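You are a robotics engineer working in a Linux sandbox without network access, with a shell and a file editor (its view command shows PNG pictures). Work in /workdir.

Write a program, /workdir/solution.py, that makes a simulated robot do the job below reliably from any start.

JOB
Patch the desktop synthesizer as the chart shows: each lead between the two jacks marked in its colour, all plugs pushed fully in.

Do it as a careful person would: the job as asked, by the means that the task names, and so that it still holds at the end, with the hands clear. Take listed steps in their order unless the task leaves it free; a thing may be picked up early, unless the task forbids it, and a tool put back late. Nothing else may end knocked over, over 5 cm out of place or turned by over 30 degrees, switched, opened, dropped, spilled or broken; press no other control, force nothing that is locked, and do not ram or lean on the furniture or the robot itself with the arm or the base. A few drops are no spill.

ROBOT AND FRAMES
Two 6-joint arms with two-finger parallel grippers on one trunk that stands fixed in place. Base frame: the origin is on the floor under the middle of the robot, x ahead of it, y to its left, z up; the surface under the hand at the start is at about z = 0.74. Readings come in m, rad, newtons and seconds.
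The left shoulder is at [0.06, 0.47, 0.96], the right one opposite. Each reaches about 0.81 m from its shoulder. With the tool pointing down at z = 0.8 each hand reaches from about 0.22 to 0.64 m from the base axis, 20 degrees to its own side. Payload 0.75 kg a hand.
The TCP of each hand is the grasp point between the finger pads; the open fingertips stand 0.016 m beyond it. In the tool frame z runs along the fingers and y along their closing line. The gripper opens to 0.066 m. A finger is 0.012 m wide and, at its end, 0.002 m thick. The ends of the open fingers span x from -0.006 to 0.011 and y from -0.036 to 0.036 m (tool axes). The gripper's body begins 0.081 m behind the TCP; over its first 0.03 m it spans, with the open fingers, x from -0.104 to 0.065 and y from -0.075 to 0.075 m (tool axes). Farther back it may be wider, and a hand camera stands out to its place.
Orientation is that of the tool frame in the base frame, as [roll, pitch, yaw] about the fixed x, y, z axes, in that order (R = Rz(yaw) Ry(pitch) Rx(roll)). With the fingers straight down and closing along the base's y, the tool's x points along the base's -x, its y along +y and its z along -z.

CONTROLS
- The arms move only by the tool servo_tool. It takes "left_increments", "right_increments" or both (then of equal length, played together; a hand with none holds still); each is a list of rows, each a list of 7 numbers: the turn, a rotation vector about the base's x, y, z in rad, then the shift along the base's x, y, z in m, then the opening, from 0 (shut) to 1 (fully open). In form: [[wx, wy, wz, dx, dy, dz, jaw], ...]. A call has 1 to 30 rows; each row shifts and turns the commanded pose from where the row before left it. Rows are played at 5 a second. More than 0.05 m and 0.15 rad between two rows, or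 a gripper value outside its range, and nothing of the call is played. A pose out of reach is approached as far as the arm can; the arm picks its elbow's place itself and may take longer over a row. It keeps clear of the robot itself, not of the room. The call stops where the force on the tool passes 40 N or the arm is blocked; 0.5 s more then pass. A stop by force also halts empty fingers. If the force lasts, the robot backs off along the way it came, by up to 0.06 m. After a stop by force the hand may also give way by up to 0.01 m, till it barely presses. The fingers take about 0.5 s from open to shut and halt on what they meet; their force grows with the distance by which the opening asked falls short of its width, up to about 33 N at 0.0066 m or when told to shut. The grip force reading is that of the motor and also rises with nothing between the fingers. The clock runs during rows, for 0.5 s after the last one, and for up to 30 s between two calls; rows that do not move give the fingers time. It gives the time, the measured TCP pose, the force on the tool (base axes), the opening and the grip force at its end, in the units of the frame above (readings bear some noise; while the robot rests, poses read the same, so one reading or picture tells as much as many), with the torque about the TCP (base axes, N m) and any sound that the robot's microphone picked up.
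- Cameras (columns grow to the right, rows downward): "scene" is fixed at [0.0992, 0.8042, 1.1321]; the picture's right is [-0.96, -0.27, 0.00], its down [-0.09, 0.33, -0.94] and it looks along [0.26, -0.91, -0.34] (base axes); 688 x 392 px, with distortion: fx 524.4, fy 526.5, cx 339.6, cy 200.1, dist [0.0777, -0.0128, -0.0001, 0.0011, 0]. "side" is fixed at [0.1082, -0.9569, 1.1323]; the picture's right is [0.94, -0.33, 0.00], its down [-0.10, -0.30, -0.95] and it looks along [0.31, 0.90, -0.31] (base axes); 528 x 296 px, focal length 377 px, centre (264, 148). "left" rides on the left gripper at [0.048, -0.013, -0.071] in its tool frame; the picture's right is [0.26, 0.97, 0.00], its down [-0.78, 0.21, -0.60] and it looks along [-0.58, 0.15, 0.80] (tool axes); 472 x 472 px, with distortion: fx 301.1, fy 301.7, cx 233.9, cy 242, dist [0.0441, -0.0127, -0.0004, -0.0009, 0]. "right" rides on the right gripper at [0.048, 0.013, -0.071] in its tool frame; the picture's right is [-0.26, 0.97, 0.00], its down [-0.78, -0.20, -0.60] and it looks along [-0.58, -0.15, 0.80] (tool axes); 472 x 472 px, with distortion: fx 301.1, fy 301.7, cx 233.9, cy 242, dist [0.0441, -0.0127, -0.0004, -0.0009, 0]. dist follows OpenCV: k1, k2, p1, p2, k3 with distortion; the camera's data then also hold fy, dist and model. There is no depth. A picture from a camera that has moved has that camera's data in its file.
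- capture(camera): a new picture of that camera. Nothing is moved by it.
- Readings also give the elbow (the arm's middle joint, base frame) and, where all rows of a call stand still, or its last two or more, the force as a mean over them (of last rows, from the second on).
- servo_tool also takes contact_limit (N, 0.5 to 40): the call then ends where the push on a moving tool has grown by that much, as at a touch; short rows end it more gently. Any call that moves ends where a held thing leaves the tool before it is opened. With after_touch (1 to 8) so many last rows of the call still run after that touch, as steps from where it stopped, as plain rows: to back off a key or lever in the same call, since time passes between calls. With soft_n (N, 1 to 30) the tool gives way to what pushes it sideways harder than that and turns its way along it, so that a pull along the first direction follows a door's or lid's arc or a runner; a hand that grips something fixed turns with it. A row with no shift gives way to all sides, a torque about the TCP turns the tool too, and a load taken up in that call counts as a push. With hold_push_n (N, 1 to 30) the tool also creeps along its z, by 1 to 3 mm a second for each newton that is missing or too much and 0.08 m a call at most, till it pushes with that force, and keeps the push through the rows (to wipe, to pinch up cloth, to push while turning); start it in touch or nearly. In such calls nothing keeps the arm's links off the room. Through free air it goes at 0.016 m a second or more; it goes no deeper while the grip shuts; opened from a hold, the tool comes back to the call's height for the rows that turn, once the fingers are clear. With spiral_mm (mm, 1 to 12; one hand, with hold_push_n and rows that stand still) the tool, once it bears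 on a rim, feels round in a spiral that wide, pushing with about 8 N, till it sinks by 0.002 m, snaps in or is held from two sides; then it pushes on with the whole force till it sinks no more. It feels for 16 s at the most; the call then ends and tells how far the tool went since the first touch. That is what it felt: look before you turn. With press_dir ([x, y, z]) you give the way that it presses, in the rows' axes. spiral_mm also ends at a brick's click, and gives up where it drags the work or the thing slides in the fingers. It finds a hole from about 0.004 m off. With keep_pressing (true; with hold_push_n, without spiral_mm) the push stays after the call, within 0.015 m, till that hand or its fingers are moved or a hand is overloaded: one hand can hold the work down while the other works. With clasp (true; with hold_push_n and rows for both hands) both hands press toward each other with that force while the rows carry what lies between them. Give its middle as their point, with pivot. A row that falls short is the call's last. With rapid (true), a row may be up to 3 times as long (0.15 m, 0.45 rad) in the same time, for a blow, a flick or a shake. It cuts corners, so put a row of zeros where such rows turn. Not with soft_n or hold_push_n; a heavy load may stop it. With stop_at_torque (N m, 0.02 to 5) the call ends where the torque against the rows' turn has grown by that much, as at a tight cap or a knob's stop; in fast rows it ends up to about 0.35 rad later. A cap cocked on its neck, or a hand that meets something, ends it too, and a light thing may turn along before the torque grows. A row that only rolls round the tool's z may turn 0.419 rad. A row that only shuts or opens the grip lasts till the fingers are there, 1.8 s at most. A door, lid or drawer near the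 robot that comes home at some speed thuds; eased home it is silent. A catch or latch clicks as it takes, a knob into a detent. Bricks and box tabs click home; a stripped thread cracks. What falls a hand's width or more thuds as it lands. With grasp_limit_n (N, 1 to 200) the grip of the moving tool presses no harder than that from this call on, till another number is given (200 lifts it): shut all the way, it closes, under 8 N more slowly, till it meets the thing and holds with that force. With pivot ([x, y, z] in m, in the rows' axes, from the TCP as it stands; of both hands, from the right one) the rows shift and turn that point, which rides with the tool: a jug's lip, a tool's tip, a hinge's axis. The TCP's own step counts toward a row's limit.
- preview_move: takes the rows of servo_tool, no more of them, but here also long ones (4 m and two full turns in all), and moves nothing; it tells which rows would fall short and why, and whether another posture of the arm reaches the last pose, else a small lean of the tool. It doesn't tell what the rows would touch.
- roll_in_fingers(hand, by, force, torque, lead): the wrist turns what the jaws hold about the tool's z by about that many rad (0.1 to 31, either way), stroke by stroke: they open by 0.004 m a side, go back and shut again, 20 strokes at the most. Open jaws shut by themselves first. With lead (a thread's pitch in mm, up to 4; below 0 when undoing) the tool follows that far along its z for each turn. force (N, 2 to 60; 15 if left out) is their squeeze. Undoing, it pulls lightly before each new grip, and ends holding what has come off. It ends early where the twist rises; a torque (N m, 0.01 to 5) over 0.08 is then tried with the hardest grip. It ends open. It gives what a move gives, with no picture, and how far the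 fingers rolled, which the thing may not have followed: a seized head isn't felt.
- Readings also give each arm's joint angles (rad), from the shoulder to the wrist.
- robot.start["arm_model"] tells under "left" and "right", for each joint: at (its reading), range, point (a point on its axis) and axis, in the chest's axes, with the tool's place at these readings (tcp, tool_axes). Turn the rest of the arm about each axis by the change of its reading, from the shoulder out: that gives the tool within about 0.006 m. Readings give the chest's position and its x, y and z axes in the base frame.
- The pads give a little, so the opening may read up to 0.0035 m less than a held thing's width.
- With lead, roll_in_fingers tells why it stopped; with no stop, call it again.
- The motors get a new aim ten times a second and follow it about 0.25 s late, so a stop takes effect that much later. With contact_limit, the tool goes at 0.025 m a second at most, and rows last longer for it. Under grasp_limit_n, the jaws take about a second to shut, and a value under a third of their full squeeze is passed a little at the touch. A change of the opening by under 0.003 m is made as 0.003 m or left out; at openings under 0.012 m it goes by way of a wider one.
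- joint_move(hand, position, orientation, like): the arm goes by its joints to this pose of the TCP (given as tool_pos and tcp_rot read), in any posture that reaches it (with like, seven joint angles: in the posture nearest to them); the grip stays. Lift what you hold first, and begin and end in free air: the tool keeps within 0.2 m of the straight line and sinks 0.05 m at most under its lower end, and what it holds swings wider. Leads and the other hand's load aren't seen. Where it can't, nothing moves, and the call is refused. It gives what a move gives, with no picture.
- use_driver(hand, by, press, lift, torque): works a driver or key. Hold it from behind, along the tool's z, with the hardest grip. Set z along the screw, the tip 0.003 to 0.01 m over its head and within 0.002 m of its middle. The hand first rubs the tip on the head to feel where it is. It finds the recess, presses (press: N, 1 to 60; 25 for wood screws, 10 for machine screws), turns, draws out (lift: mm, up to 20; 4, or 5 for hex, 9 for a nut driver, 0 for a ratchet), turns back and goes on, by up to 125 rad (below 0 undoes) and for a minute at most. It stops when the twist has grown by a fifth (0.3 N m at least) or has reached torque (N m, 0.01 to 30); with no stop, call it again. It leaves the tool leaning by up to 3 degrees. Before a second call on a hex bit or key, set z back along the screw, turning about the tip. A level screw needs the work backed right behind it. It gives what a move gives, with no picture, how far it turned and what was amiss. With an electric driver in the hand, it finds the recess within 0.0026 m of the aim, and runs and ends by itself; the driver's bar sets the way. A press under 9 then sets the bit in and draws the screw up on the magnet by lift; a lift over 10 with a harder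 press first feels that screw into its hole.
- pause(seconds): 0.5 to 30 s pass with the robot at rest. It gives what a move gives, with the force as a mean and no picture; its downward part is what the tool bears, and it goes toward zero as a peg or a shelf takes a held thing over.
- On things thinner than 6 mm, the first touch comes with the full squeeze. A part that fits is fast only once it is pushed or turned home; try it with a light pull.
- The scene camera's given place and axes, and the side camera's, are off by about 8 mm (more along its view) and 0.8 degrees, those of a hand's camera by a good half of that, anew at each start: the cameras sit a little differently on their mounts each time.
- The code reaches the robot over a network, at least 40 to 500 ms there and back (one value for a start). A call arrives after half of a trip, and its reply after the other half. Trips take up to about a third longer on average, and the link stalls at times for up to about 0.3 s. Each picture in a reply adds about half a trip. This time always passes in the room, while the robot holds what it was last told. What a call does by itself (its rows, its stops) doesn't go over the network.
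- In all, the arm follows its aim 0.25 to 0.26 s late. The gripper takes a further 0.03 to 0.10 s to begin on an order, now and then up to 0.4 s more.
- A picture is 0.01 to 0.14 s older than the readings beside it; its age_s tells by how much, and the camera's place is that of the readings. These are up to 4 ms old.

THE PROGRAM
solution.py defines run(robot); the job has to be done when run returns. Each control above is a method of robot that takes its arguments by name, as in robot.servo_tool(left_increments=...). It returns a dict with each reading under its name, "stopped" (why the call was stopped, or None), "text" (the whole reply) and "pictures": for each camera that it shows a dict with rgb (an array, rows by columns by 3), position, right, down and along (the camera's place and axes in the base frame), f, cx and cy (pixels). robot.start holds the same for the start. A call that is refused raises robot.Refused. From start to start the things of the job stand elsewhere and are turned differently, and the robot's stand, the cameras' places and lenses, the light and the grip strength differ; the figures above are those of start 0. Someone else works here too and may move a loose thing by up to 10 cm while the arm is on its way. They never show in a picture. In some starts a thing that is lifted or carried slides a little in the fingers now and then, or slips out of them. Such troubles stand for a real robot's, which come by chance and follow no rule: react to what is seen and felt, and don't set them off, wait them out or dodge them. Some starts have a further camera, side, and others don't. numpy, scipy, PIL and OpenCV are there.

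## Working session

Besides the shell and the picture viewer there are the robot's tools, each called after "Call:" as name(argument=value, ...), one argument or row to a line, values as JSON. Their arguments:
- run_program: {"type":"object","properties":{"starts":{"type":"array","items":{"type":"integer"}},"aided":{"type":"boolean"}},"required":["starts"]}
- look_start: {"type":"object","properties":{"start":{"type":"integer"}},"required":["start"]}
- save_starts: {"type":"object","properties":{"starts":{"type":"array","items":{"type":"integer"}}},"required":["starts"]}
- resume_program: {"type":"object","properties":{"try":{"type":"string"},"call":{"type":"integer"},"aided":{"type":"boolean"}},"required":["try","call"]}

Start 0 reads:
time: 0.0
left_tool_pos: [0.3392, 0.0953, 0.9742]
left_tcp_rot: [3.127, -0.011, 3.138]
left_ft_force: [0.0, -0.2, -0.6]
left_moment: [-0.02, 0.03, 0.05]
left_opening: 0.066
left_finger_force: 0.1
left_joint angles: [0.93, 0.405, 0.0, 1.293, 0.002, 1.461, 0.925]
left_elbow: [0.163, 0.331, 1.212]
right_tool_pos: [0.2609, -0.1242, 1.0856]
right_tcp_rot: [-3.129, -0.004, -3.14]
right_ft_force: [0.6, 0.2, -0.4]
right_moment: [0.02, 0.01, 0.03]
right_opening: 0.066
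right_finger_force: 0.1
right_joint angles: [1.045, 0.155, 0.0, 1.29, -0.002, 1.712, 1.042]
right_elbow: [0.1128, -0.3791, 1.2469]
chest position: [-0.0001, -0.0002, 0.9598]
chest axes: [[1.0, 0.0, 0.0], [0.0, 1.0, 0.0], [0.0, 0.0, 1.0]]
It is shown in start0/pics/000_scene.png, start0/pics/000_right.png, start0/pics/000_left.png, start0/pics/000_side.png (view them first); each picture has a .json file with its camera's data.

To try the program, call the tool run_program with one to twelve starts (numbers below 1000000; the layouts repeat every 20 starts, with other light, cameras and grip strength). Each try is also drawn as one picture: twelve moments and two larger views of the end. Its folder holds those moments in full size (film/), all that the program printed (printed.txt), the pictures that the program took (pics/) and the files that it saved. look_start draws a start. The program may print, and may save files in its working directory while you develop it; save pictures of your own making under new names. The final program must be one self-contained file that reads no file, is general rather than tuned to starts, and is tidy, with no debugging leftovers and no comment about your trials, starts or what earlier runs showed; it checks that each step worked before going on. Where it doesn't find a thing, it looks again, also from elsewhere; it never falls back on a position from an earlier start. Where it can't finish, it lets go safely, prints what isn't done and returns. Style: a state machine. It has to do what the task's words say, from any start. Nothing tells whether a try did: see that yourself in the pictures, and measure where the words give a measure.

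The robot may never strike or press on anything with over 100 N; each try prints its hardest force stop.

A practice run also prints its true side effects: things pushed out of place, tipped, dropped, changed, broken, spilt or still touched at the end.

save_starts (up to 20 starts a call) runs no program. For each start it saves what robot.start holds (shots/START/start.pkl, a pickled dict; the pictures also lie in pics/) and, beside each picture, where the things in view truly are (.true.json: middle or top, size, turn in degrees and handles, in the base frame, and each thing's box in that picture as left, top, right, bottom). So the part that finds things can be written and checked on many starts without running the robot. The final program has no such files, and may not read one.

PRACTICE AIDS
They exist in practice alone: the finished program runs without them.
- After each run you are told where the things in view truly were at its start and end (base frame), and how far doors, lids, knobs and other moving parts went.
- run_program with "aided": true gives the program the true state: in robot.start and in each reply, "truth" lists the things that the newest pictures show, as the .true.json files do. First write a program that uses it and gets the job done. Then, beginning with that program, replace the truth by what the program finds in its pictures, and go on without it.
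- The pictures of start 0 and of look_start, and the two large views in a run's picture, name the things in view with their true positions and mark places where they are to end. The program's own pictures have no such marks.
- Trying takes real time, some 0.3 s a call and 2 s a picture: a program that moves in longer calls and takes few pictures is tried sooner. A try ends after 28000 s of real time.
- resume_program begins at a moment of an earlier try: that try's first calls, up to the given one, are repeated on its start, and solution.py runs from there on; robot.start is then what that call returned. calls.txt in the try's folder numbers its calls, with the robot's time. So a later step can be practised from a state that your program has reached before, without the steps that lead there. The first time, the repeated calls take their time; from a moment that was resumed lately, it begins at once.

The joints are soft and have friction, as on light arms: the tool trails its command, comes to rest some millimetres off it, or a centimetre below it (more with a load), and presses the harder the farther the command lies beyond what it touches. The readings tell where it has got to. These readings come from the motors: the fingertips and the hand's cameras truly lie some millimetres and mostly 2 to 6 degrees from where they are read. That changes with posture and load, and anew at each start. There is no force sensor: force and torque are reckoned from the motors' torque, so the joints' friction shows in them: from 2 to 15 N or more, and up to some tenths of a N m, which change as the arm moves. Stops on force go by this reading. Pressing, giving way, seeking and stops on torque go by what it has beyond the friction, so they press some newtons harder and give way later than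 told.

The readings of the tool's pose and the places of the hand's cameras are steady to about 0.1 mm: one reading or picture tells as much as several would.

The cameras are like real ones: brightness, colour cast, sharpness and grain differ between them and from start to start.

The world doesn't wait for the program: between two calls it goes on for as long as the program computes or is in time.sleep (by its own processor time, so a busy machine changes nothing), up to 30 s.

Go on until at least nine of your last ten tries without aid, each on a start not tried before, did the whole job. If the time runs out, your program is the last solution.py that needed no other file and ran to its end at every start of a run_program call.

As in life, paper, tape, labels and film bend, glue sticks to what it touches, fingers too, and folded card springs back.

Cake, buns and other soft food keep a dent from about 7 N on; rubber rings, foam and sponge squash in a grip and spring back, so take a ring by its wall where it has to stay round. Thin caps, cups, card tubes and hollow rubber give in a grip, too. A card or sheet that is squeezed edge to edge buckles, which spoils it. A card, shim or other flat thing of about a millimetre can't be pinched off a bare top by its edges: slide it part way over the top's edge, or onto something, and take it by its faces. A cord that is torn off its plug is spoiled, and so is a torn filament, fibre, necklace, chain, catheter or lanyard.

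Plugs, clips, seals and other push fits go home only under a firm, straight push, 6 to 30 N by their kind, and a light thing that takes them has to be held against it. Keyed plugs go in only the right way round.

```bash
cd /workdir; ls -laR . | head -50; cat start0/pics/*.json; nproc; free -g; python3 -c "import cv2, scipy, numpy; print(cv2.__version__, scipy.__version__, numpy.__version__)"; pip list 2>/dev/null
```

```text
.:
total 16
drwxr-xr-x  4 agent agent 4096 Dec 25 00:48 .
drwxr-xr-x 22 root  root  4096 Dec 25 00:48 ..
drwxr-xr-x  2 agent agent 4096 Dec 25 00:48 pics
drwxr-xr-x  3 agent agent 4096 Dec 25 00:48 start0

./pics:
total 8
drwxr-xr-x 2 agent agent 4096 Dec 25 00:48 .
drwxr-xr-x 4 agent agent 4096 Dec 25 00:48 ..

./start0:
total 12
drwxr-xr-x 3 agent agent 4096 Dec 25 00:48 .
drwxr-xr-x 4 agent agent 4096 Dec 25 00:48 ..
drwxr-xr-x 2 agent agent 4096 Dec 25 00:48 pics

./start0/pics:
total 1344
drwxr-xr-x 2 agent agent   4096 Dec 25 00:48 .
drwxr-xr-x 3 agent agent   4096 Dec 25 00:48 ..
-rw-r--r-- 1 agent agent    278 Jan  1  1970 000_left.json
-rw-r--r-- 1 agent agent 296700 Jan  1  1970 000_left.png
-rw-r--r-- 1 agent agent    279 Jan  1  1970 000_right.json
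-rw-r--r-- 1 agent agent 376442 Jan  1  1970 000_right.png
-rw-r--r-- 1 agent agent    278 Jan  1  1970 000_scene.json
-rw-r--r-- 1 agent agent 399183 Jan  1  1970 000_scene.png
-rw-r--r-- 1 agent agent    198 Jan  1  1970 000_side.json
-rw-r--r-- 1 agent agent 272239 Jan  1  1970 000_side.png
{"position": [0.2914, 0.0818, 1.0447], "right": [-0.2519, 0.9676, 0.0154], "down": [0.7832, 0.1945, 0.5906], "along": [0.5685, 0.1608, -0.8068], "f": 301.1, "cx": 233.9, "cy": 242.0, "fy": 301.7, "dist": [0.0441, -0.0127, -0.0004, -0.0009, 0], "model": "radial", "age_s": 0.045}{"position": [0.2131, -0.1107, 1.156], "right": [0.2539, 0.9672, -0.0138], "down": [0.7791, -0.196, 0.5955], "along": [0.5733, -0.1619, -0.8032], "f": 301.1, "cx": 233.9, "cy": 242.0, "fy": 301.7, "dist": [0.0441, -0.0127, -0.0004, -0.0009, 0], "model": "radial", "age_s": 0.039}{"position": [0.0992, 0.8042, 1.1321], "right": [-0.9622, -0.2722, 0.0], "down": [-0.0921, 0.3254, -0.9411], "along": [0.2562, -0.9055, -0.3382], "f": 524.4, "cx": 339.6, "cy": 200.1, "fy": 526.5, "dist": [0.0777, -0.0128, -0.0001, 0.0011, 0], "model": "radial", "age_s": 0.088}{"position": [0.1082, -0.9569, 1.1323], "right": [0.9449, -0.3274, 0.0], "down": [-0.1028, -0.2967, -0.9494], "along": [0.3108, 0.8971, -0.314], "f": 376.9, "cx": 264.0, "cy": 148.0, "age_s": 0.114}2
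               total        used        free      shared  buff/cache   available
Mem:               3           0           3           0           0           3
Swap:              0           0           0
4.12.0 1.16.1 2.3.5
```

View /workdir/start0/pics/000_scene.png

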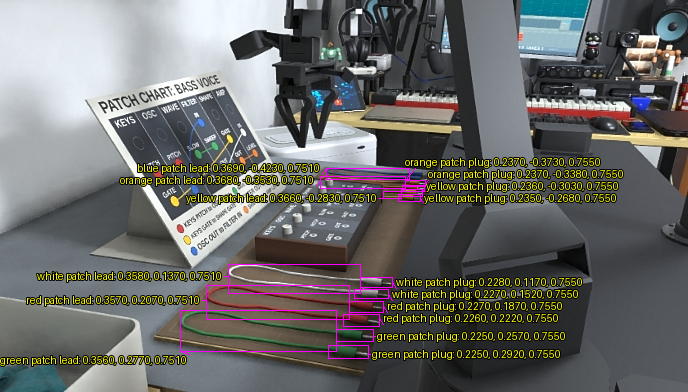

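View /workdir/start0/pics/000_right.png

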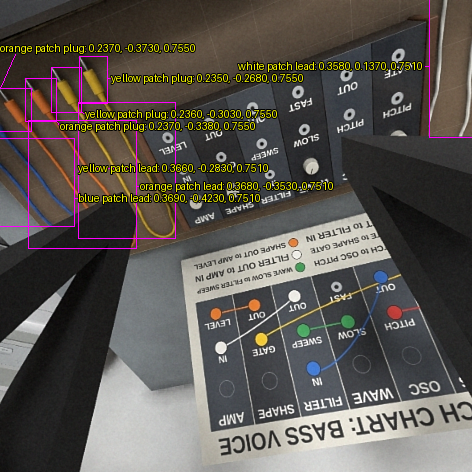

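View /workdir/start0/pics/000_left.png

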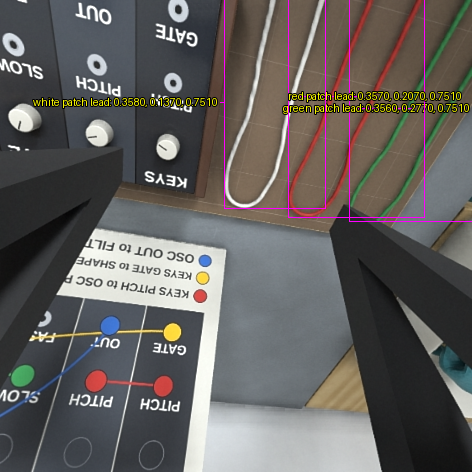

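View /workdir/start0/pics/000_side.png

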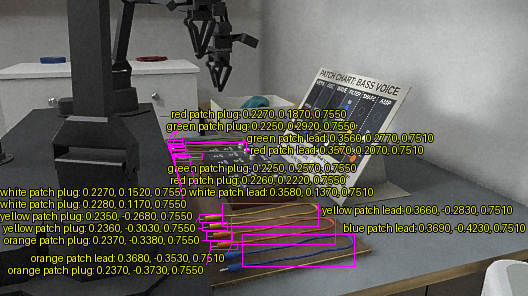

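Call:
save_starts(
  starts=[0,1,2,3,4,5,6,7,8,9,10,11,12,13,14,15,16,17,18,19],
)

```text
shots/0: start.pkl, pics/000_scene.true.json, pics/000_right.true.json, pics/000_left.true.json, pics/000_side.true.json
shots/1: start.pkl, pics/000_scene.true.json, pics/000_right.true.json, pics/000_left.true.json, pics/000_side.true.json
shots/2: start.pkl, pics/000_scene.true.json, pics/000_right.true.json, pics/000_left.true.json, pics/000_side.true.json
shots/3: start.pkl, pics/000_scene.true.json, pics/000_right.true.json, pics/000_left.true.json, pics/000_side.true.json
shots/4: start.pkl, pics/000_scene.true.json, pics/000_right.true.json, pics/000_left.true.json, pics/000_side.true.json
shots/5: start.pkl, pics/000_scene.true.json, pics/000_right.true.json, pics/000_left.true.json, pics/000_side.true.json
shots/6: start.pkl, pics/000_scene.true.json, pics/000_right.true.json, pics/000_left.true.json, pics/000_side.true.json
shots/7: start.pkl, pics/000_scene.true.json, pics/000_right.true.json, pics/000_left.true.json, pics/000_side.true.json
shots/8: start.pkl, pics/000_scene.true.json, pics/000_right.true.json, pics/000_left.true.json, pics/000_side.true.json
shots/9: start.pkl, pics/000_scene.true.json, pics/000_right.true.json, pics/000_left.true.json, pics/000_side.true.json
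shots/10: start.pkl, pics/000_scene.true.json, pics/000_right.true.json, pics/000_left.true.json, pics/000_side.true.json
shots/11: start.pkl, pics/000_scene.true.json, pics/000_right.true.json, pics/000_left.true.json, pics/000_side.true.json
shots/12: start.pkl, pics/000_scene.true.json, pics/000_right.true.json, pics/000_left.true.json, pics/000_side.true.json
shots/13: start.pkl, pics/000_scene.true.json, pics/000_right.true.json, pics/000_left.true.json, pics/000_side.true.json
shots/14: start.pkl, pics/000_scene.true.json, pics/000_right.true.json, pics/000_left.true.json, pics/000_side.true.json
shots/15: start.pkl, pics/000_scene.true.json, pics/000_right.true.json, pics/000_left.true.json, pics/000_side.true.json
shots/16: start.pkl, pics/000_scene.true.json, pics/000_right.true.json, pics/000_left.true.json, pics/000_side.true.json
shots/17: start.pkl, pics/000_scene.true.json, pics/000_right.true.json, pics/000_left.true.json, pics/000_side.true.json
shots/18: start.pkl, pics/000_scene.true.json, pics/000_right.true.json, pics/000_left.true.json, pics/000_side.true.json
shots/19: start.pkl, pics/000_scene.true.json, pics/000_right.true.json, pics/000_left.true.json, pics/000_side.true.json
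```

```bash
cd /workdir; ls -la shots/0 shots/0/pics; cat shots/0/pics/000_scene.true.json; python3 -c "
import pickle
d=pickle.load(open('shots/0/start.pkl','rb'))
for k,v in d.items():
    if k=='pictures':
        for c,p in v.items(): print(c,{a:(b if a!='rgb' else b.shape) for a,b in p.items()})
    else: print(k,':',v)
"
```

```text
shots/0:
total 2572
drwxr-xr-x  3 agent agent    4096 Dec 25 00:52 .
drwxr-xr-x 22 agent agent    4096 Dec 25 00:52 ..
drwxr-xr-x  2 agent agent    4096 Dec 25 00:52 pics
-rw-r--r--  1 agent agent 2619998 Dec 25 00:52 start.pkl

shots/0/pics:
total 1352
drwxr-xr-x 2 agent agent   4096 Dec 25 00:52 .
drwxr-xr-x 3 agent agent   4096 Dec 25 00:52 ..
-rw-r--r-- 1 agent agent    278 Jan  1  1970 000_left.json
-rw-r--r-- 1 agent agent 304886 Jan  1  1970 000_left.png
-rw-r--r-- 1 agent agent   2730 Jan  1  1970 000_left.true.json
-rw-r--r-- 1 agent agent    279 Jan  1  1970 000_right.json
-rw-r--r-- 1 agent agent 379636 Jan  1  1970 000_right.png
-rw-r--r-- 1 agent agent   2862 Jan  1  1970 000_right.true.json
-rw-r--r-- 1 agent agent    278 Jan  1  1970 000_scene.json
-rw-r--r-- 1 agent agent 381277 Jan  1  1970 000_scene.png
-rw-r--r-- 1 agent agent   3110 Jan  1  1970 000_scene.true.json
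-rw-r--r-- 1 agent agent    198 Jan  1  1970 000_side.json
-rw-r--r-- 1 agent agent 269577 Jan  1  1970 000_side.png
-rw-r--r-- 1 agent agent   3110 Jan  1  1970 000_side.true.json
{"time_s": 0.0, "things": [{"name": "green patch lead", "centre": [0.356, 0.277, 0.751], "corners": [[0.247, 0.257, 0.755], [0.452, 0.265, 0.751], [0.449, 0.291, 0.751], [0.247, 0.292, 0.755]], "top_z": 0.755, "box": [180, 310, 336, 351]}, {"name": "green patch plug", "centre": [0.225, 0.292, 0.755], "size": [0.012, 0.012, 0.048], "yaw": -89.0, "tilt": 90, "foot_top_z": [0.749, 0.761], "box": [328, 345, 368, 358]}, {"name": "green patch plug", "centre": [0.225, 0.257, 0.755], "size": [0.012, 0.012, 0.048], "yaw": -89.0, "tilt": 90, "foot_top_z": [0.749, 0.761], "box": [336, 329, 373, 341]}, {"name": "red patch lead", "centre": [0.357, 0.207, 0.751], "corners": [[0.249, 0.187, 0.755], [0.449, 0.193, 0.751], [0.452, 0.222, 0.751], [0.248, 0.222, 0.755]], "top_z": 0.755, "box": [206, 285, 349, 319]}, {"name": "red patch plug", "centre": [0.226, 0.222, 0.755], "size": [0.012, 0.012, 0.048], "yaw": -89.0, "tilt": 90, "foot_top_z": [0.749, 0.761], "box": [343, 314, 379, 326]}, {"name": "red patch plug", "centre": [0.227, 0.187, 0.755], "size": [0.012, 0.012, 0.048], "yaw": -89.0, "tilt": 90, "foot_top_z": [0.749, 0.761], "box": [349, 301, 383, 312]}, {"name": "white patch lead", "centre": [0.358, 0.137, 0.751], "corners": [[0.25, 0.117, 0.755], [0.455, 0.125, 0.751], [0.452, 0.151, 0.751], [0.249, 0.152, 0.755]], "top_z": 0.755, "box": [228, 264, 360, 293]}, {"name": "white patch plug", "centre": [0.227, 0.152, 0.755], "size": [0.012, 0.012, 0.048], "yaw": -89.0, "tilt": 90, "foot_top_z": [0.749, 0.761], "box": [354, 289, 388, 298]}, {"name": "white patch plug", "centre": [0.228, 0.117, 0.755], "size":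 [0.012, 0.012, 0.048], "yaw": -89.0, "tilt": 90, "foot_top_z": [0.749, 0.761], "box": [360, 277, 392, 287]}, {"name": "yellow patch lead", "centre": [0.366, -0.283, 0.751], "corners": [[0.258, -0.303, 0.755], [0.463, -0.295, 0.751], [0.46, -0.269, 0.751], [0.257, -0.268, 0.755]], "top_z": 0.755, "box": [383, 191, 401, 198]}, {"name": "yellow patch plug", "centre": [0.235, -0.268, 0.755], "size": [0.012, 0.012, 0.048], "yaw": -89.0, "tilt": 90, "foot_top_z": [0.749, 0.761], "box": [398, 194, 420, 201]}, {"name": "yellow patch plug", "centre": [0.236, -0.303, 0.755], "size": [0.012, 0.012, 0.048], "yaw": -89.0, "tilt": 90, "foot_top_z": [0.749, 0.761], "box": [401, 189, 422, 196]}, {"name": "orange patch lead", "centre": [0.368, -0.353, 0.751], "corners": [[0.259, -0.373, 0.755], [0.464, -0.365, 0.751], [0.462, -0.339, 0.751], [0.259, -0.338, 0.755]], "top_z": 0.755, "box": [320, 176, 405, 188]}, {"name": "orange patch plug", "centre": [0.237, -0.338, 0.755], "size": [0.012, 0.012, 0.048], "yaw": -89.0, "tilt": 90, "foot_top_z": [0.749, 0.761], "box": [402, 185, 424, 191]}, {"name": "orange patch plug", "centre": [0.237, -0.373, 0.755], "size": [0.012, 0.012, 0.048], "yaw": -89.0, "tilt": 90, "foot_top_z": [0.749, 0.761], "box": [405, 180, 425, 186]}, {"name": "blue patch lead", "centre": [0.369, -0.423, 0.751], "corners": [[0.261, -0.443, 0.755], [0.462, -0.439, 0.751], [0.464, -0.408, 0.751], [0.26, -0.408, 0.755]], "top_z": 0.755, "box": [326, 168, 409, 179]}]}stopped : None
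text : time: 0.0
left_tool_pos: [0.3392, 0.0953, 0.9742]
left_tcp_rot: [3.127, -0.011, 3.138]
left_ft_force: [0.0, -0.2, -0.6]
left_moment: [-0.02, 0.03, 0.05]
left_opening: 0.066
left_finger_force: 0.1
left_joint angles: [0.93, 0.405, 0.0, 1.293, 0.002, 1.461, 0.925]
left_elbow: [0.163, 0.331, 1.212]
right_tool_pos: [0.2609, -0.1242, 1.0856]
right_tcp_rot: [-3.129, -0.004, -3.14]
right_ft_force: [0.6, 0.2, -0.4]
right_moment: [0.02, 0.01, 0.03]
right_opening: 0.066
right_finger_force: 0.1
right_joint angles: [1.045, 0.155, 0.0, 1.29, -0.002, 1.712, 1.042]
right_elbow: [0.1128, -0.3791, 1.2469]
chest position: [-0.0001, -0.0002, 0.9598]
chest axes: [[1.0, 0.0, 0.0], [0.0, 1.0, 0.0], [0.0, 0.0, 1.0]]
time : 0.0
left_tool_pos : [0.3392, 0.0953, 0.9742]
left_tcp_rot : [3.127, -0.011, 3.138]
left_ft_force : [0.0, -0.2, -0.6]
left_moment : [-0.02, 0.03, 0.05]
left_opening : 0.066
left_finger_force : 0.1
left_joint angles : [0.93, 0.405, 0.0, 1.293, 0.002, 1.461, 0.925]
left_elbow : [0.163, 0.331, 1.212]
right_tool_pos : [0.2609, -0.1242, 1.0856]
right_tcp_rot : [-3.129, -0.004, -3.14]
right_ft_force : [0.6, 0.2, -0.4]
right_moment : [0.02, 0.01, 0.03]
right_opening : 0.066
right_finger_force : 0.1
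right_joint angles : [1.045, 0.155, 0.0, 1.29, -0.002, 1.712, 1.042]
right_elbow : [0.1128, -0.3791, 1.2469]
chest position : [-0.0001, -0.0002, 0.9598]
chest axes : [[1.0, 0.0, 0.0], [0.0, 1.0, 0.0], [0.0, 0.0, 1.0]]
scene {'position': array([0.0992, 0.8042, 1.1321]), 'right': array([-0.9622, -0.2722,  0.    ]), 'down': array([-0.0921,  0.3254, -0.9411]), 'along': array([ 0.2562, -0.9055, -0.3382]), 'f': 524.4, 'cx': 339.6, 'cy': 200.1, 'fy': 526.5, 'dist': array([ 0.0777, -0.0128, -0.0001,  0.0011,  0.    ]), 'model': 'radial', 'age_s': 0.088, 'rgb': (392, 688, 3)}
right {'position': array([ 0.2131, -0.1107,  1.156 ]), 'right': array([ 0.2539,  0.9672, -0.0138]), 'down': array([ 0.7791, -0.196 ,  0.5955]), 'along': array([ 0.5733, -0.1619, -0.8032]), 'f': 301.1, 'cx': 233.9, 'cy': 242.0, 'fy': 301.7, 'dist': array([ 0.0441, -0.0127, -0.0004, -0.0009,  0.    ]), 'model': 'radial', 'age_s': 0.039, 'rgb': (472, 472, 3)}
left {'position': array([0.2914, 0.0818, 1.0447]), 'right': array([-0.2519,  0.9676,  0.0154]), 'down': array([0.7832, 0.1945, 0.5906]), 'along': array([ 0.5685,  0.1608, -0.8068]), 'f': 301.1, 'cx': 233.9, 'cy': 242.0, 'fy': 301.7, 'dist': array([ 0.0441, -0.0127, -0.0004, -0.0009,  0.    ]), 'model': 'radial', 'age_s': 0.045, 'rgb': (472, 472, 3)}
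side {'position': array([ 0.1082, -0.9569,  1.1323]), 'right': array([ 0.9449, -0.3274,  0.    ]), 'down': array([-0.1028, -0.2967, -0.9494]), 'along': array([ 0.3108,  0.8971, -0.314 ]), 'f': 376.9, 'cx': 264.0, 'cy': 148.0, 'age_s': 0.114, 'rgb': (296, 528, 3)}
arm_model : {'left': {'at': [0.93026, 0.40544, 0.0, 1.29329, 0.00105, 1.46084, 0.92572], 'range': [[-3.05433, 3.05433], [-1.81514, 1.22173], [0.0, 0.0], [0.03491, 3.10669], [-3.05433, 3.05433], [-1.8326, 2.19911], [-3.05433, 3.05433]], 'point': [[0.06, 0.47, -0.0481], [0.06, 0.47, 0.0], [0.06, 0.47, 0.0], [0.1634, 0.3313, 0.2522], [0.282, 0.1722, 0.2267], [0.3412, 0.0927, 0.2139], [0.34, 0.0941, 0.1092]], 'axis': [[0.0, 0.0, -1.0], [0.8018, 0.5976, 0.0], [0.0, 0.0, 0.0], [0.8018, 0.5976, 0.0], [-0.5927, 0.7953, 0.1275], [0.8017, 0.5977, -0.001], [0.0115, -0.0138, 0.9998]], 'slides': [False, False, False, False, False, False, False], 'tcp': [0.339, 0.0954, 0.0142], 'tool_axes': [[-0.9999, 0.0036, 0.0107], [0.0038, 0.9999, 0.0137], [-0.0107, 0.0138, -0.9998]]}, 'right': {'at': [1.0451, 0.15446, 0.0, 1.28893, -0.00175, 1.71147, 1.04196], 'range': [[-3.05433, 3.05433], [-1.81514, 1.22173], [0.0, 0.0], [0.03491, 3.10669], [-3.05433, 3.05433], [-1.8326, 2.19911], [-3.05433, 3.05433]], 'point': [[0.06, -0.47, -0.048], [0.06, -0.47, 0.0], [0.06, -0.47, 0.0], [0.1127, -0.3792, 0.2873], [0.2122, -0.2076, 0.3127], [0.262, -0.1218, 0.3254], [0.2615, -0.1231, 0.2206]], 'axis': [[0.0, 0.0, 1.0], [-0.865, 0.5018, 0.0], [0.0, 0.0, 0.0], [-0.865, 0.5018, 0.0], [0.4977, 0.858, 0.127], [-0.8649, 0.502, -0.0018], [-0.0051, -0.0124, -0.9999]], 'slides': [False, False, False, False, False, False, False], 'tcp': [0.261, -0.1243, 0.1256], 'tool_axes': [[-1.0, -0.0022, 0.0044], [-0.0023, 0.9999, -0.0124], [-0.0043, -0.0124, -0.9999]]}}
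```

```bash
cd /workdir; mkdir -p v; cat > mont.py <<'E'
import sys, cv2, numpy as np
def mont(files, out, cols, scale=1.0):
    ims=[cv2.imread(f) if isinstance(f,str) else f for f in files]
    ims=[i for i in ims if i is not None]
    if scale!=1: ims=[cv2.resize(i,None,fx=scale,fy=scale,interpolation=cv2.INTER_AREA if scale<1 else cv2.INTER_CUBIC) for i in ims]
    h=max(i.shape[0] for i in ims); w=max(i.shape[1] for i in ims)
    rows=(len(ims)+cols-1)//cols
    M=np.zeros((rows*h,cols*w,3),np.uint8)
    for k,i in enumerate(ims):
        M[(k//cols)*h:(k//cols)*h+i.shape[0],(k%cols)*w:(k%cols)*w+i.shape[1]]=i
    cv2.imwrite(out,M)
if __name__=='__main__':
    mont(sys.argv[4:],sys.argv[1],int(sys.argv[2]),float(sys.argv[3]))
E
python3 mont.py v/a.png 3 0.9 $(for i in 0 1 2 3 4 5 6 7 8 9 10 11; do echo shots/$i/pics/000_scene.png; done)
python3 mont.py v/b.png 4 0.9 $(for i in 0 1 2 3 4 5; do echo shots/$i/pics/000_right.png shots/$i/pics/000_left.png; done)
python3 - <<'E'
import json,pickle,glob
for s in range(20):
    d=pickle.load(open(f'shots/{s}/start.pkl','rb'))
    T={}
    for f in glob.glob(f'shots/{s}/pics/*.true.json'):
        for t in json.load(open(f))['things']:
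            T[(t['name'],tuple(t['centre']))]=t
    pl=sorted([t for t in T.values() if 'plug' in t['name']],key=lambda t:-t['centre'][1])
    print(s,d['left_tool_pos'],d['right_tool_pos'],d['arm_model']['left']['point'][1],d['chest position'],list(d['pictures']))
    print('   ',[(t['name'].split()[0],t['centre'],t['yaw']) for t in pl[::2]], set(t['name'] for t in T.values() if 'patch' not in t['name']))
E
```

```text
0 [0.3392, 0.0953, 0.9742] [0.2609, -0.1242, 1.0856] [0.06, 0.47, 0.0] [-0.0001, -0.0002, 0.9598] ['scene', 'right', 'left', 'side']
    [('green', [0.225, 0.292, 0.755], -89.0), ('red', [0.226, 0.222, 0.755], -89.0), ('white', [0.227, 0.152, 0.755], -89.0), ('yellow', [0.235, -0.268, 0.755], -89.0), ('orange', [0.237, -0.338, 0.755], -89.0)] set()
1 [0.317, 0.1553, 1.0511] [0.2637, -0.1174, 1.0715] [0.06, 0.47, 0.0] [0.0001, -0.0001, 0.9601] ['scene', 'right', 'left', 'side']
    [('green', [0.336, 0.343, 0.755], -89.0), ('red', [0.337, 0.273, 0.755], -89.0), ('white', [0.337, 0.203, 0.755], -89.0), ('yellow', [0.341, -0.217, 0.755], -89.0), ('orange', [0.342, -0.287, 0.755], -89.0)] set()
2 [0.3337, 0.1153, 1.0121] [0.3361, -0.1054, 0.9746] [0.06, 0.47, 0.0] [0.0001, 0.0001, 0.9601] ['scene', 'right', 'left', 'side']
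    [('green', [0.34, 0.331, 0.755], -91.0), ('red', [0.339, 0.261, 0.755], -91.0), ('white', [0.338, 0.191, 0.755], -91.0), ('yellow', [0.333, -0.229, 0.755], -91.0), ('orange', [0.332, -0.299, 0.755], -91.0)] set()
3 [0.3741, 0.1844, 1.02] [0.3392, -0.0957, 1.0345] [0.06, 0.47, 0.0] [-0.0001, -0.0001, 0.9599] ['scene', 'right', 'left', 'side']
    [('green', [0.28, 0.391, 0.755], -90.0), ('red', [0.28, 0.321, 0.755], -90.0), ('white', [0.28, 0.251, 0.755], -90.0), ('yellow', [0.282, -0.169, 0.755], -90.0), ('orange', [0.282, -0.239, 0.755], -90.0)] set()
4 [0.2647, 0.1161, 1.0855] [0.3261, -0.1342, 1.0057] [0.06, 0.47, 0.0] [-0.0002, 0.0, 0.96] ['scene', 'right', 'left', 'side']
    [('green', [0.35, 0.346, 0.755], -91.0), ('red', [0.35, 0.276, 0.755], -91.0), ('white', [0.349, 0.206, 0.755], -91.0), ('yellow', [0.344, -0.214, 0.755], -91.0), ('orange', [0.344, -0.284, 0.755], -91.0)] set()
5 [0.3195, 0.151, 1.0383] [0.3305, -0.1209, 1.0319] [0.06, 0.47, 0.0] [0.0001, -0.0, 0.9599] ['scene', 'right', 'left', 'side']
    [('green', [0.334, 0.335, 0.755], -90.0), ('red', [0.334, 0.265, 0.755], -90.0), ('white', [0.335, 0.195, 0.755], -90.0), ('yellow', [0.337, -0.225, 0.755], -90.0), ('orange', [0.337, -0.295, 0.755], -90.0)] set()
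6 [0.3588, 0.2127, 1.04] [0.3869, -0.1541, 0.9745] [0.06, 0.47, 0.0] [-0.0, -0.0, 0.9599] ['scene', 'right', 'left', 'side']
    [('green', [0.341, 0.349, 0.755], -90.0), ('red', [0.341, 0.279, 0.755], -90.0), ('white', [0.341, 0.209, 0.755], -90.0), ('yellow', [0.344, -0.211, 0.755], -90.0), ('orange', [0.344, -0.281, 0.755], -90.0)] set()
7 [0.3589, 0.2127, 1.0054] [0.3426, -0.0811, 1.0309] [0.06, 0.47, 0.0] [0.0, 0.0, 0.9599] ['scene', 'right', 'left', 'side']
    [('green', [0.29, 0.389, 0.755], -89.0), ('red', [0.291, 0.319, 0.755], -89.0), ('white', [0.292, 0.249, 0.755], -89.0), ('yellow', [0.298, -0.171, 0.755], -89.0), ('orange', [0.299, -0.241, 0.755], -89.0)] set()
8 [0.3624, 0.2082, 0.996] [0.3336, -0.1136, 1.0118] [0.06, 0.47, 0.0] [-0.0001, 0.0001, 0.9601] ['scene', 'right', 'left', 'side']
    [('green', [0.328, 0.338, 0.755], -90.0), ('red', [0.328, 0.268, 0.755], -90.0), ('white', [0.327, 0.198, 0.755], -90.0), ('yellow', [0.325, -0.222, 0.755], -90.0), ('orange', [0.324, -0.292, 0.755], -90.0)] set()
9 [0.3193, 0.1518, 1.055] [0.336, -0.1055, 1.025] [0.06, 0.47, 0.0] [0.0001, -0.0002, 0.96] ['scene', 'right', 'left', 'side']
    [('green', [0.328, 0.348, 0.755], -90.0), ('red', [0.328, 0.278, 0.755], -90.0), ('white', [0.327, 0.208, 0.755], -90.0), ('yellow', [0.326, -0.212, 0.755], -90.0), ('orange', [0.326, -0.282, 0.755], -90.0)] set()
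10 [0.2648, 0.1167, 1.0809] [0.3042, -0.1794, 1.0729] [0.06, 0.47, 0.0] [0.0001, 0.0001, 0.9598] ['scene', 'right', 'left', 'side']
    [('green', [0.335, 0.292, 0.755], -90.0), ('red', [0.335, 0.222, 0.755], -90.0), ('white', [0.335, 0.152, 0.755], -90.0), ('yellow', [0.335, -0.268, 0.755], -90.0), ('orange', [0.335, -0.338, 0.755], -90.0)] set()
11 [0.3466, 0.0629, 1.0267] [0.3488, -0.2303, 1.0738] [0.06, 0.47, 0.0] [0.0003, 0.0001, 0.96] ['scene', 'right', 'left', 'side']
    [('green', [0.342, 0.237, 0.755], -90.0), ('red', [0.342, 0.167, 0.755], -90.0), ('white', [0.341, 0.097, 0.755], -90.0), ('yellow', [0.339, -0.323, 0.755], -90.0), ('orange', [0.338, -0.393, 0.755], -90.0)] set()
12 [0.3315, 0.1208, 0.9949] [0.3765, -0.1794, 1.0054] [0.06, 0.47, 0.0] [-0.0, -0.0001, 0.9602] ['scene', 'right', 'left', 'side']
    [('green', [0.235, 0.292, 0.755], -90.0), ('red', [0.235, 0.222, 0.755], -90.0), ('white', [0.235, 0.152, 0.755], -90.0), ('yellow', [0.235, -0.268, 0.755], -90.0), ('orange', [0.235, -0.338, 0.755], -90.0)] set()
13 [0.2671, 0.1096, 1.0754] [0.2948, -0.1954, 1.0995] [0.06, 0.47, 0.0] [-0.0001, -0.0, 0.9601] ['scene', 'right', 'left', 'side']
    [('green', [0.384, 0.281, 0.755], -89.0), ('red', [0.384, 0.211, 0.755], -89.0), ('white', [0.385, 0.141, 0.755], -89.0), ('yellow', [0.389, -0.279, 0.755], -89.0), ('orange', [0.39, -0.349, 0.755], -89.0)] set()
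14 [0.3225, 0.1448, 1.0542] [0.3187, -0.1507, 1.03] [0.06, 0.47, 0.0] [0.0001, 0.0001, 0.96] ['scene', 'right', 'left', 'side']
    [('green', [0.325, 0.328, 0.755], -88.0), ('red', [0.327, 0.258, 0.755], -88.0), ('white', [0.329, 0.188, 0.755], -88.0), ('yellow', [0.343, -0.232, 0.755], -88.0), ('orange', [0.346, -0.302, 0.755], -88.0)] set()
15 [0.3613, 0.2099, 1.0519] [0.2825, -0.0565, 1.0446] [0.06, 0.47, 0.0] [-0.0001, -0.0002, 0.96] ['scene', 'right', 'left', 'side']
    [('green', [0.343, 0.397, 0.755], -90.0), ('red', [0.343, 0.327, 0.755], -90.0), ('white', [0.343, 0.257, 0.755], -90.0), ('yellow', [0.343, -0.163, 0.755], -90.0), ('orange', [0.342, -0.233, 0.755], -90.0)] set()
16 [0.3105, 0.1693, 1.0598] [0.3727, -0.1861, 0.9975] [0.06, 0.47, 0.0] [-0.0002, -0.0001, 0.9601] ['scene', 'right', 'left', 'side']
    [('green', [0.345, 0.344, 0.755], -91.0), ('red', [0.344, 0.274, 0.755], -91.0), ('white', [0.344, 0.204, 0.755], -91.0), ('yellow', [0.34, -0.216, 0.755], -91.0), ('orange', [0.339, -0.286, 0.755], -91.0)] set()
17 [0.3596, 0.2114, 1.0392] [0.3257, -0.1353, 1.0298] [0.06, 0.47, 0.0] [0.0, -0.0002, 0.9599] ['scene', 'right', 'left', 'side']
    [('green', [0.335, 0.342, 0.755], -90.0), ('red', [0.335, 0.272, 0.755], -90.0), ('white', [0.335, 0.202, 0.755], -90.0), ('yellow', [0.335, -0.218, 0.755], -90.0), ('orange', [0.335, -0.288, 0.755], -90.0)] set()
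18 [0.3096, 0.17, 1.0944] [0.3191, -0.1508, 1.0449] [0.06, 0.47, 0.0] [0.0001, 0.0001, 0.9599] ['scene', 'right', 'left', 'side']
    [('green', [0.335, 0.342, 0.755], -90.0), ('red', [0.335, 0.272, 0.755], -90.0), ('white', [0.335, 0.202, 0.755], -90.0), ('yellow', [0.335, -0.218, 0.755], -90.0), ('orange', [0.335, -0.288, 0.755], -90.0)] set()
19 [0.323, 0.1433, 1.0536] [0.3249, -0.1382, 0.9964] [0.06, 0.47, 0.0] [-0.0001, -0.0001, 0.96] ['scene', 'right', 'left', 'side']
    [('green', [0.335, 0.342, 0.755], -90.0), ('red', [0.335, 0.272, 0.755], -90.0), ('white', [0.335, 0.202, 0.755], -90.0), ('yellow', [0.335, -0.217, 0.755], -90.0), ('orange', [0.335, -0.287, 0.755], -90.0)] set()
```

View /workdir/v/a.png

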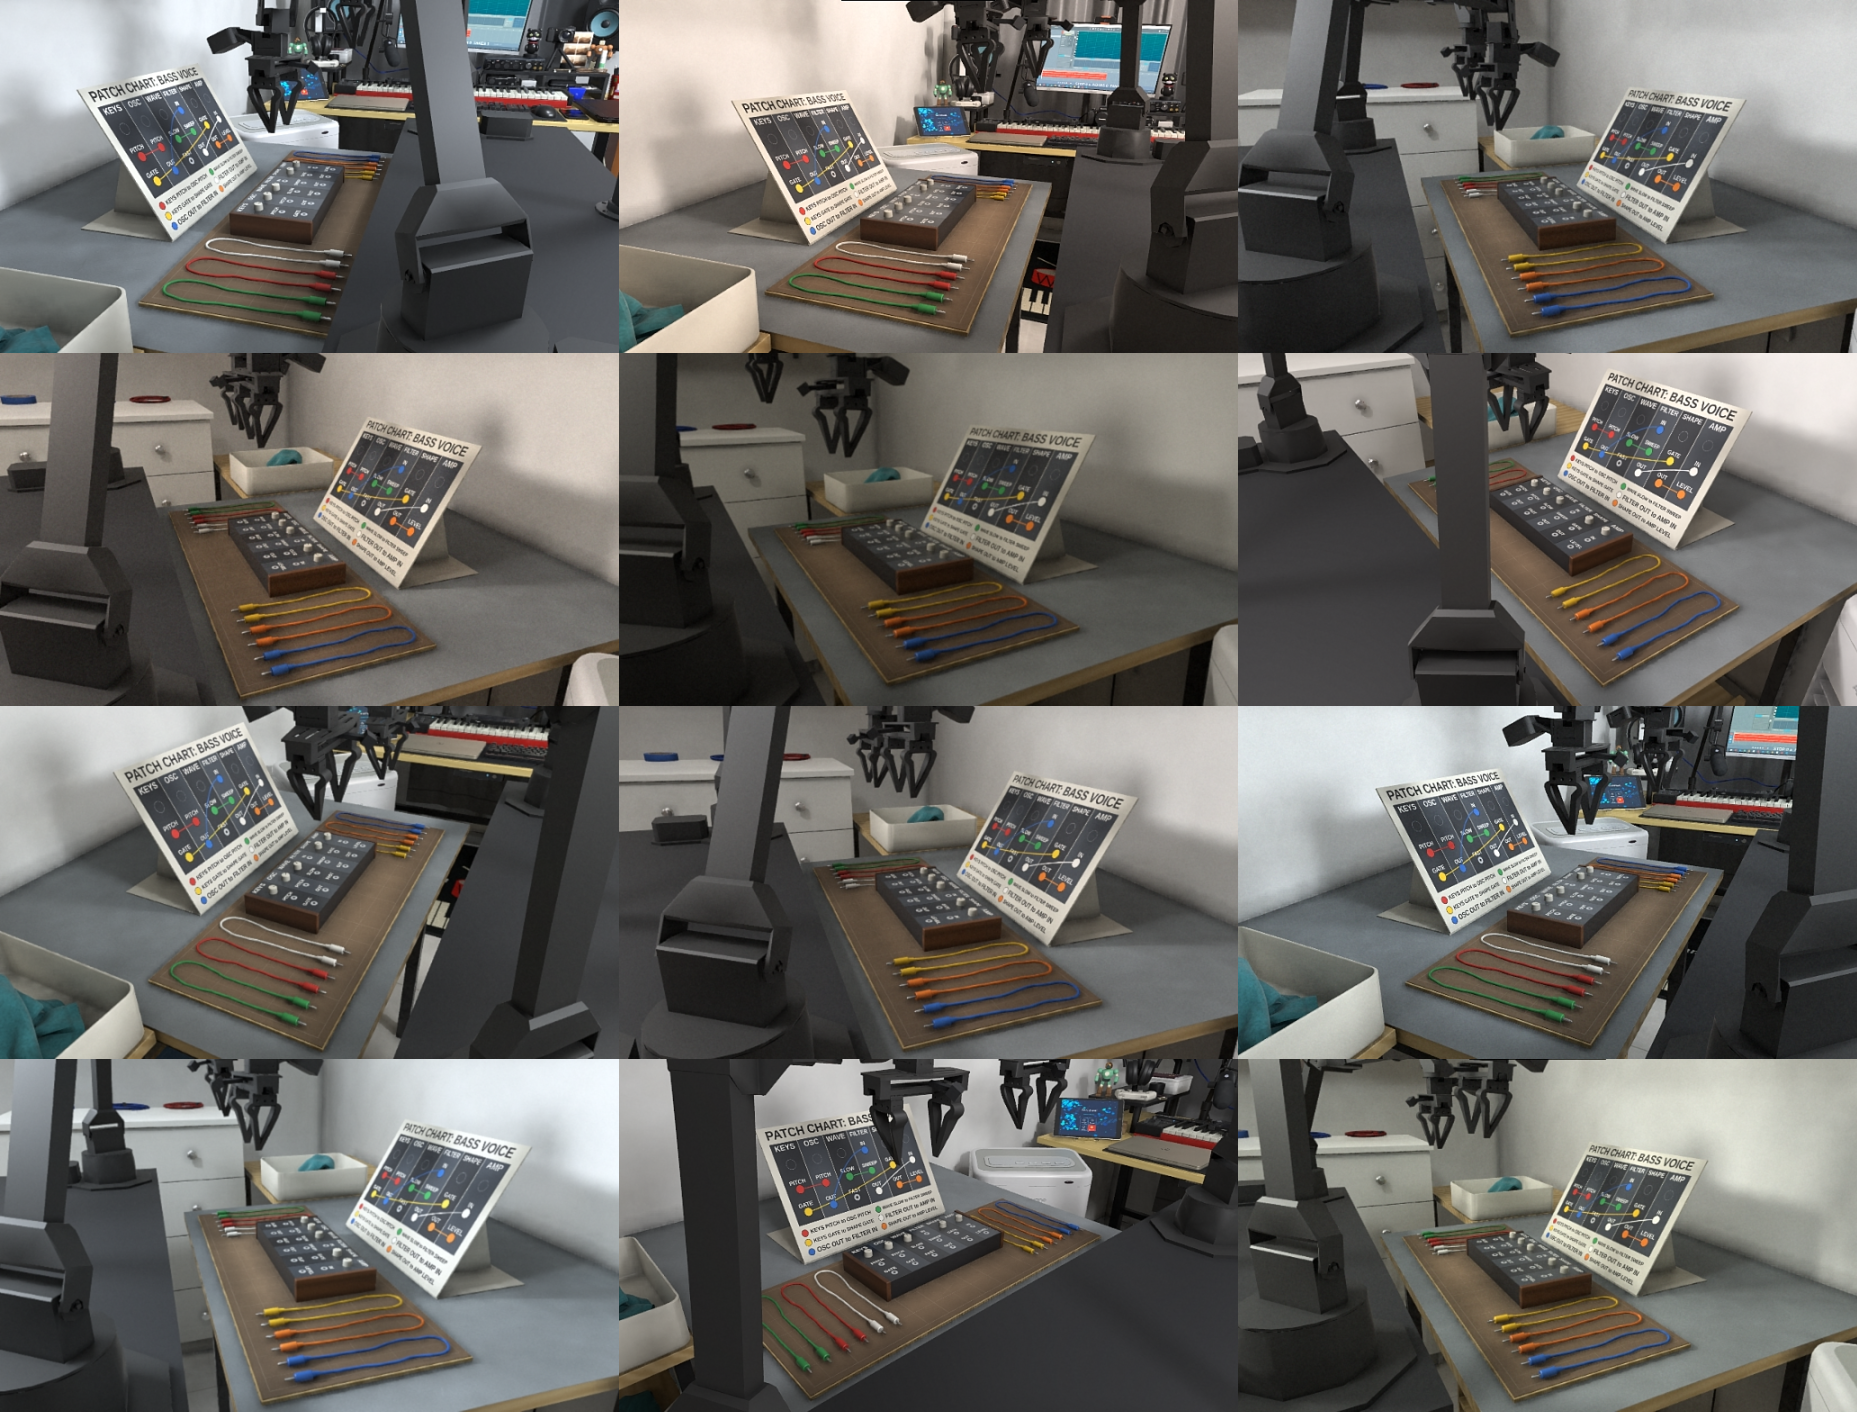

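View /workdir/v/b.png

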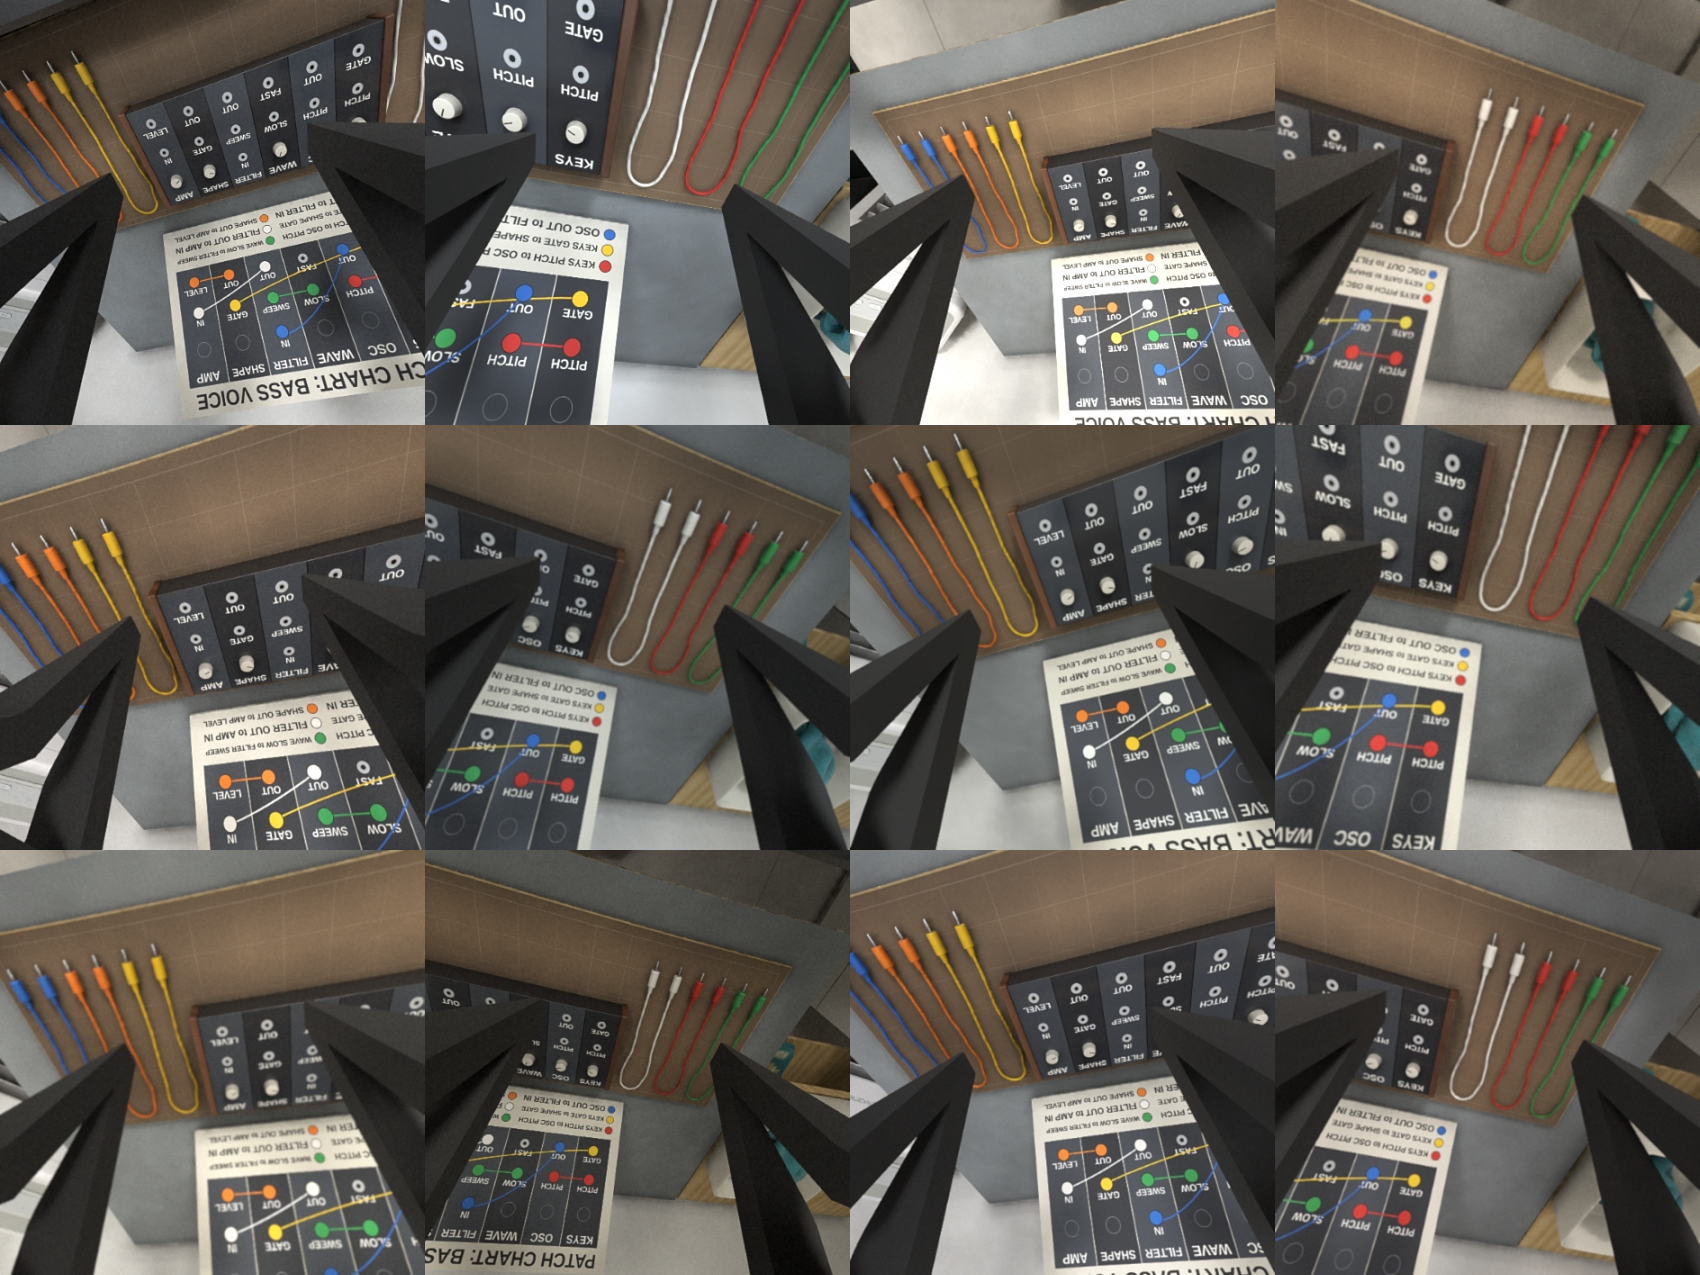

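```bash
cd /workdir; python3 - <<'E'
import cv2
from mont import mont
a=cv2.imread('shots/10/pics/000_scene.png')[0:200,250:500]
b=cv2.imread('shots/8/pics/000_scene.png')[0:200,200:450]
c=cv2.imread('shots/0/pics/000_side.png')[0:200,130:380]
d=cv2.imread('shots/6/pics/000_scene.png')[160:360,180:430]
mont([a,b,c,d],'v/a.png',2,3)
E
```

```text
(no output)
```

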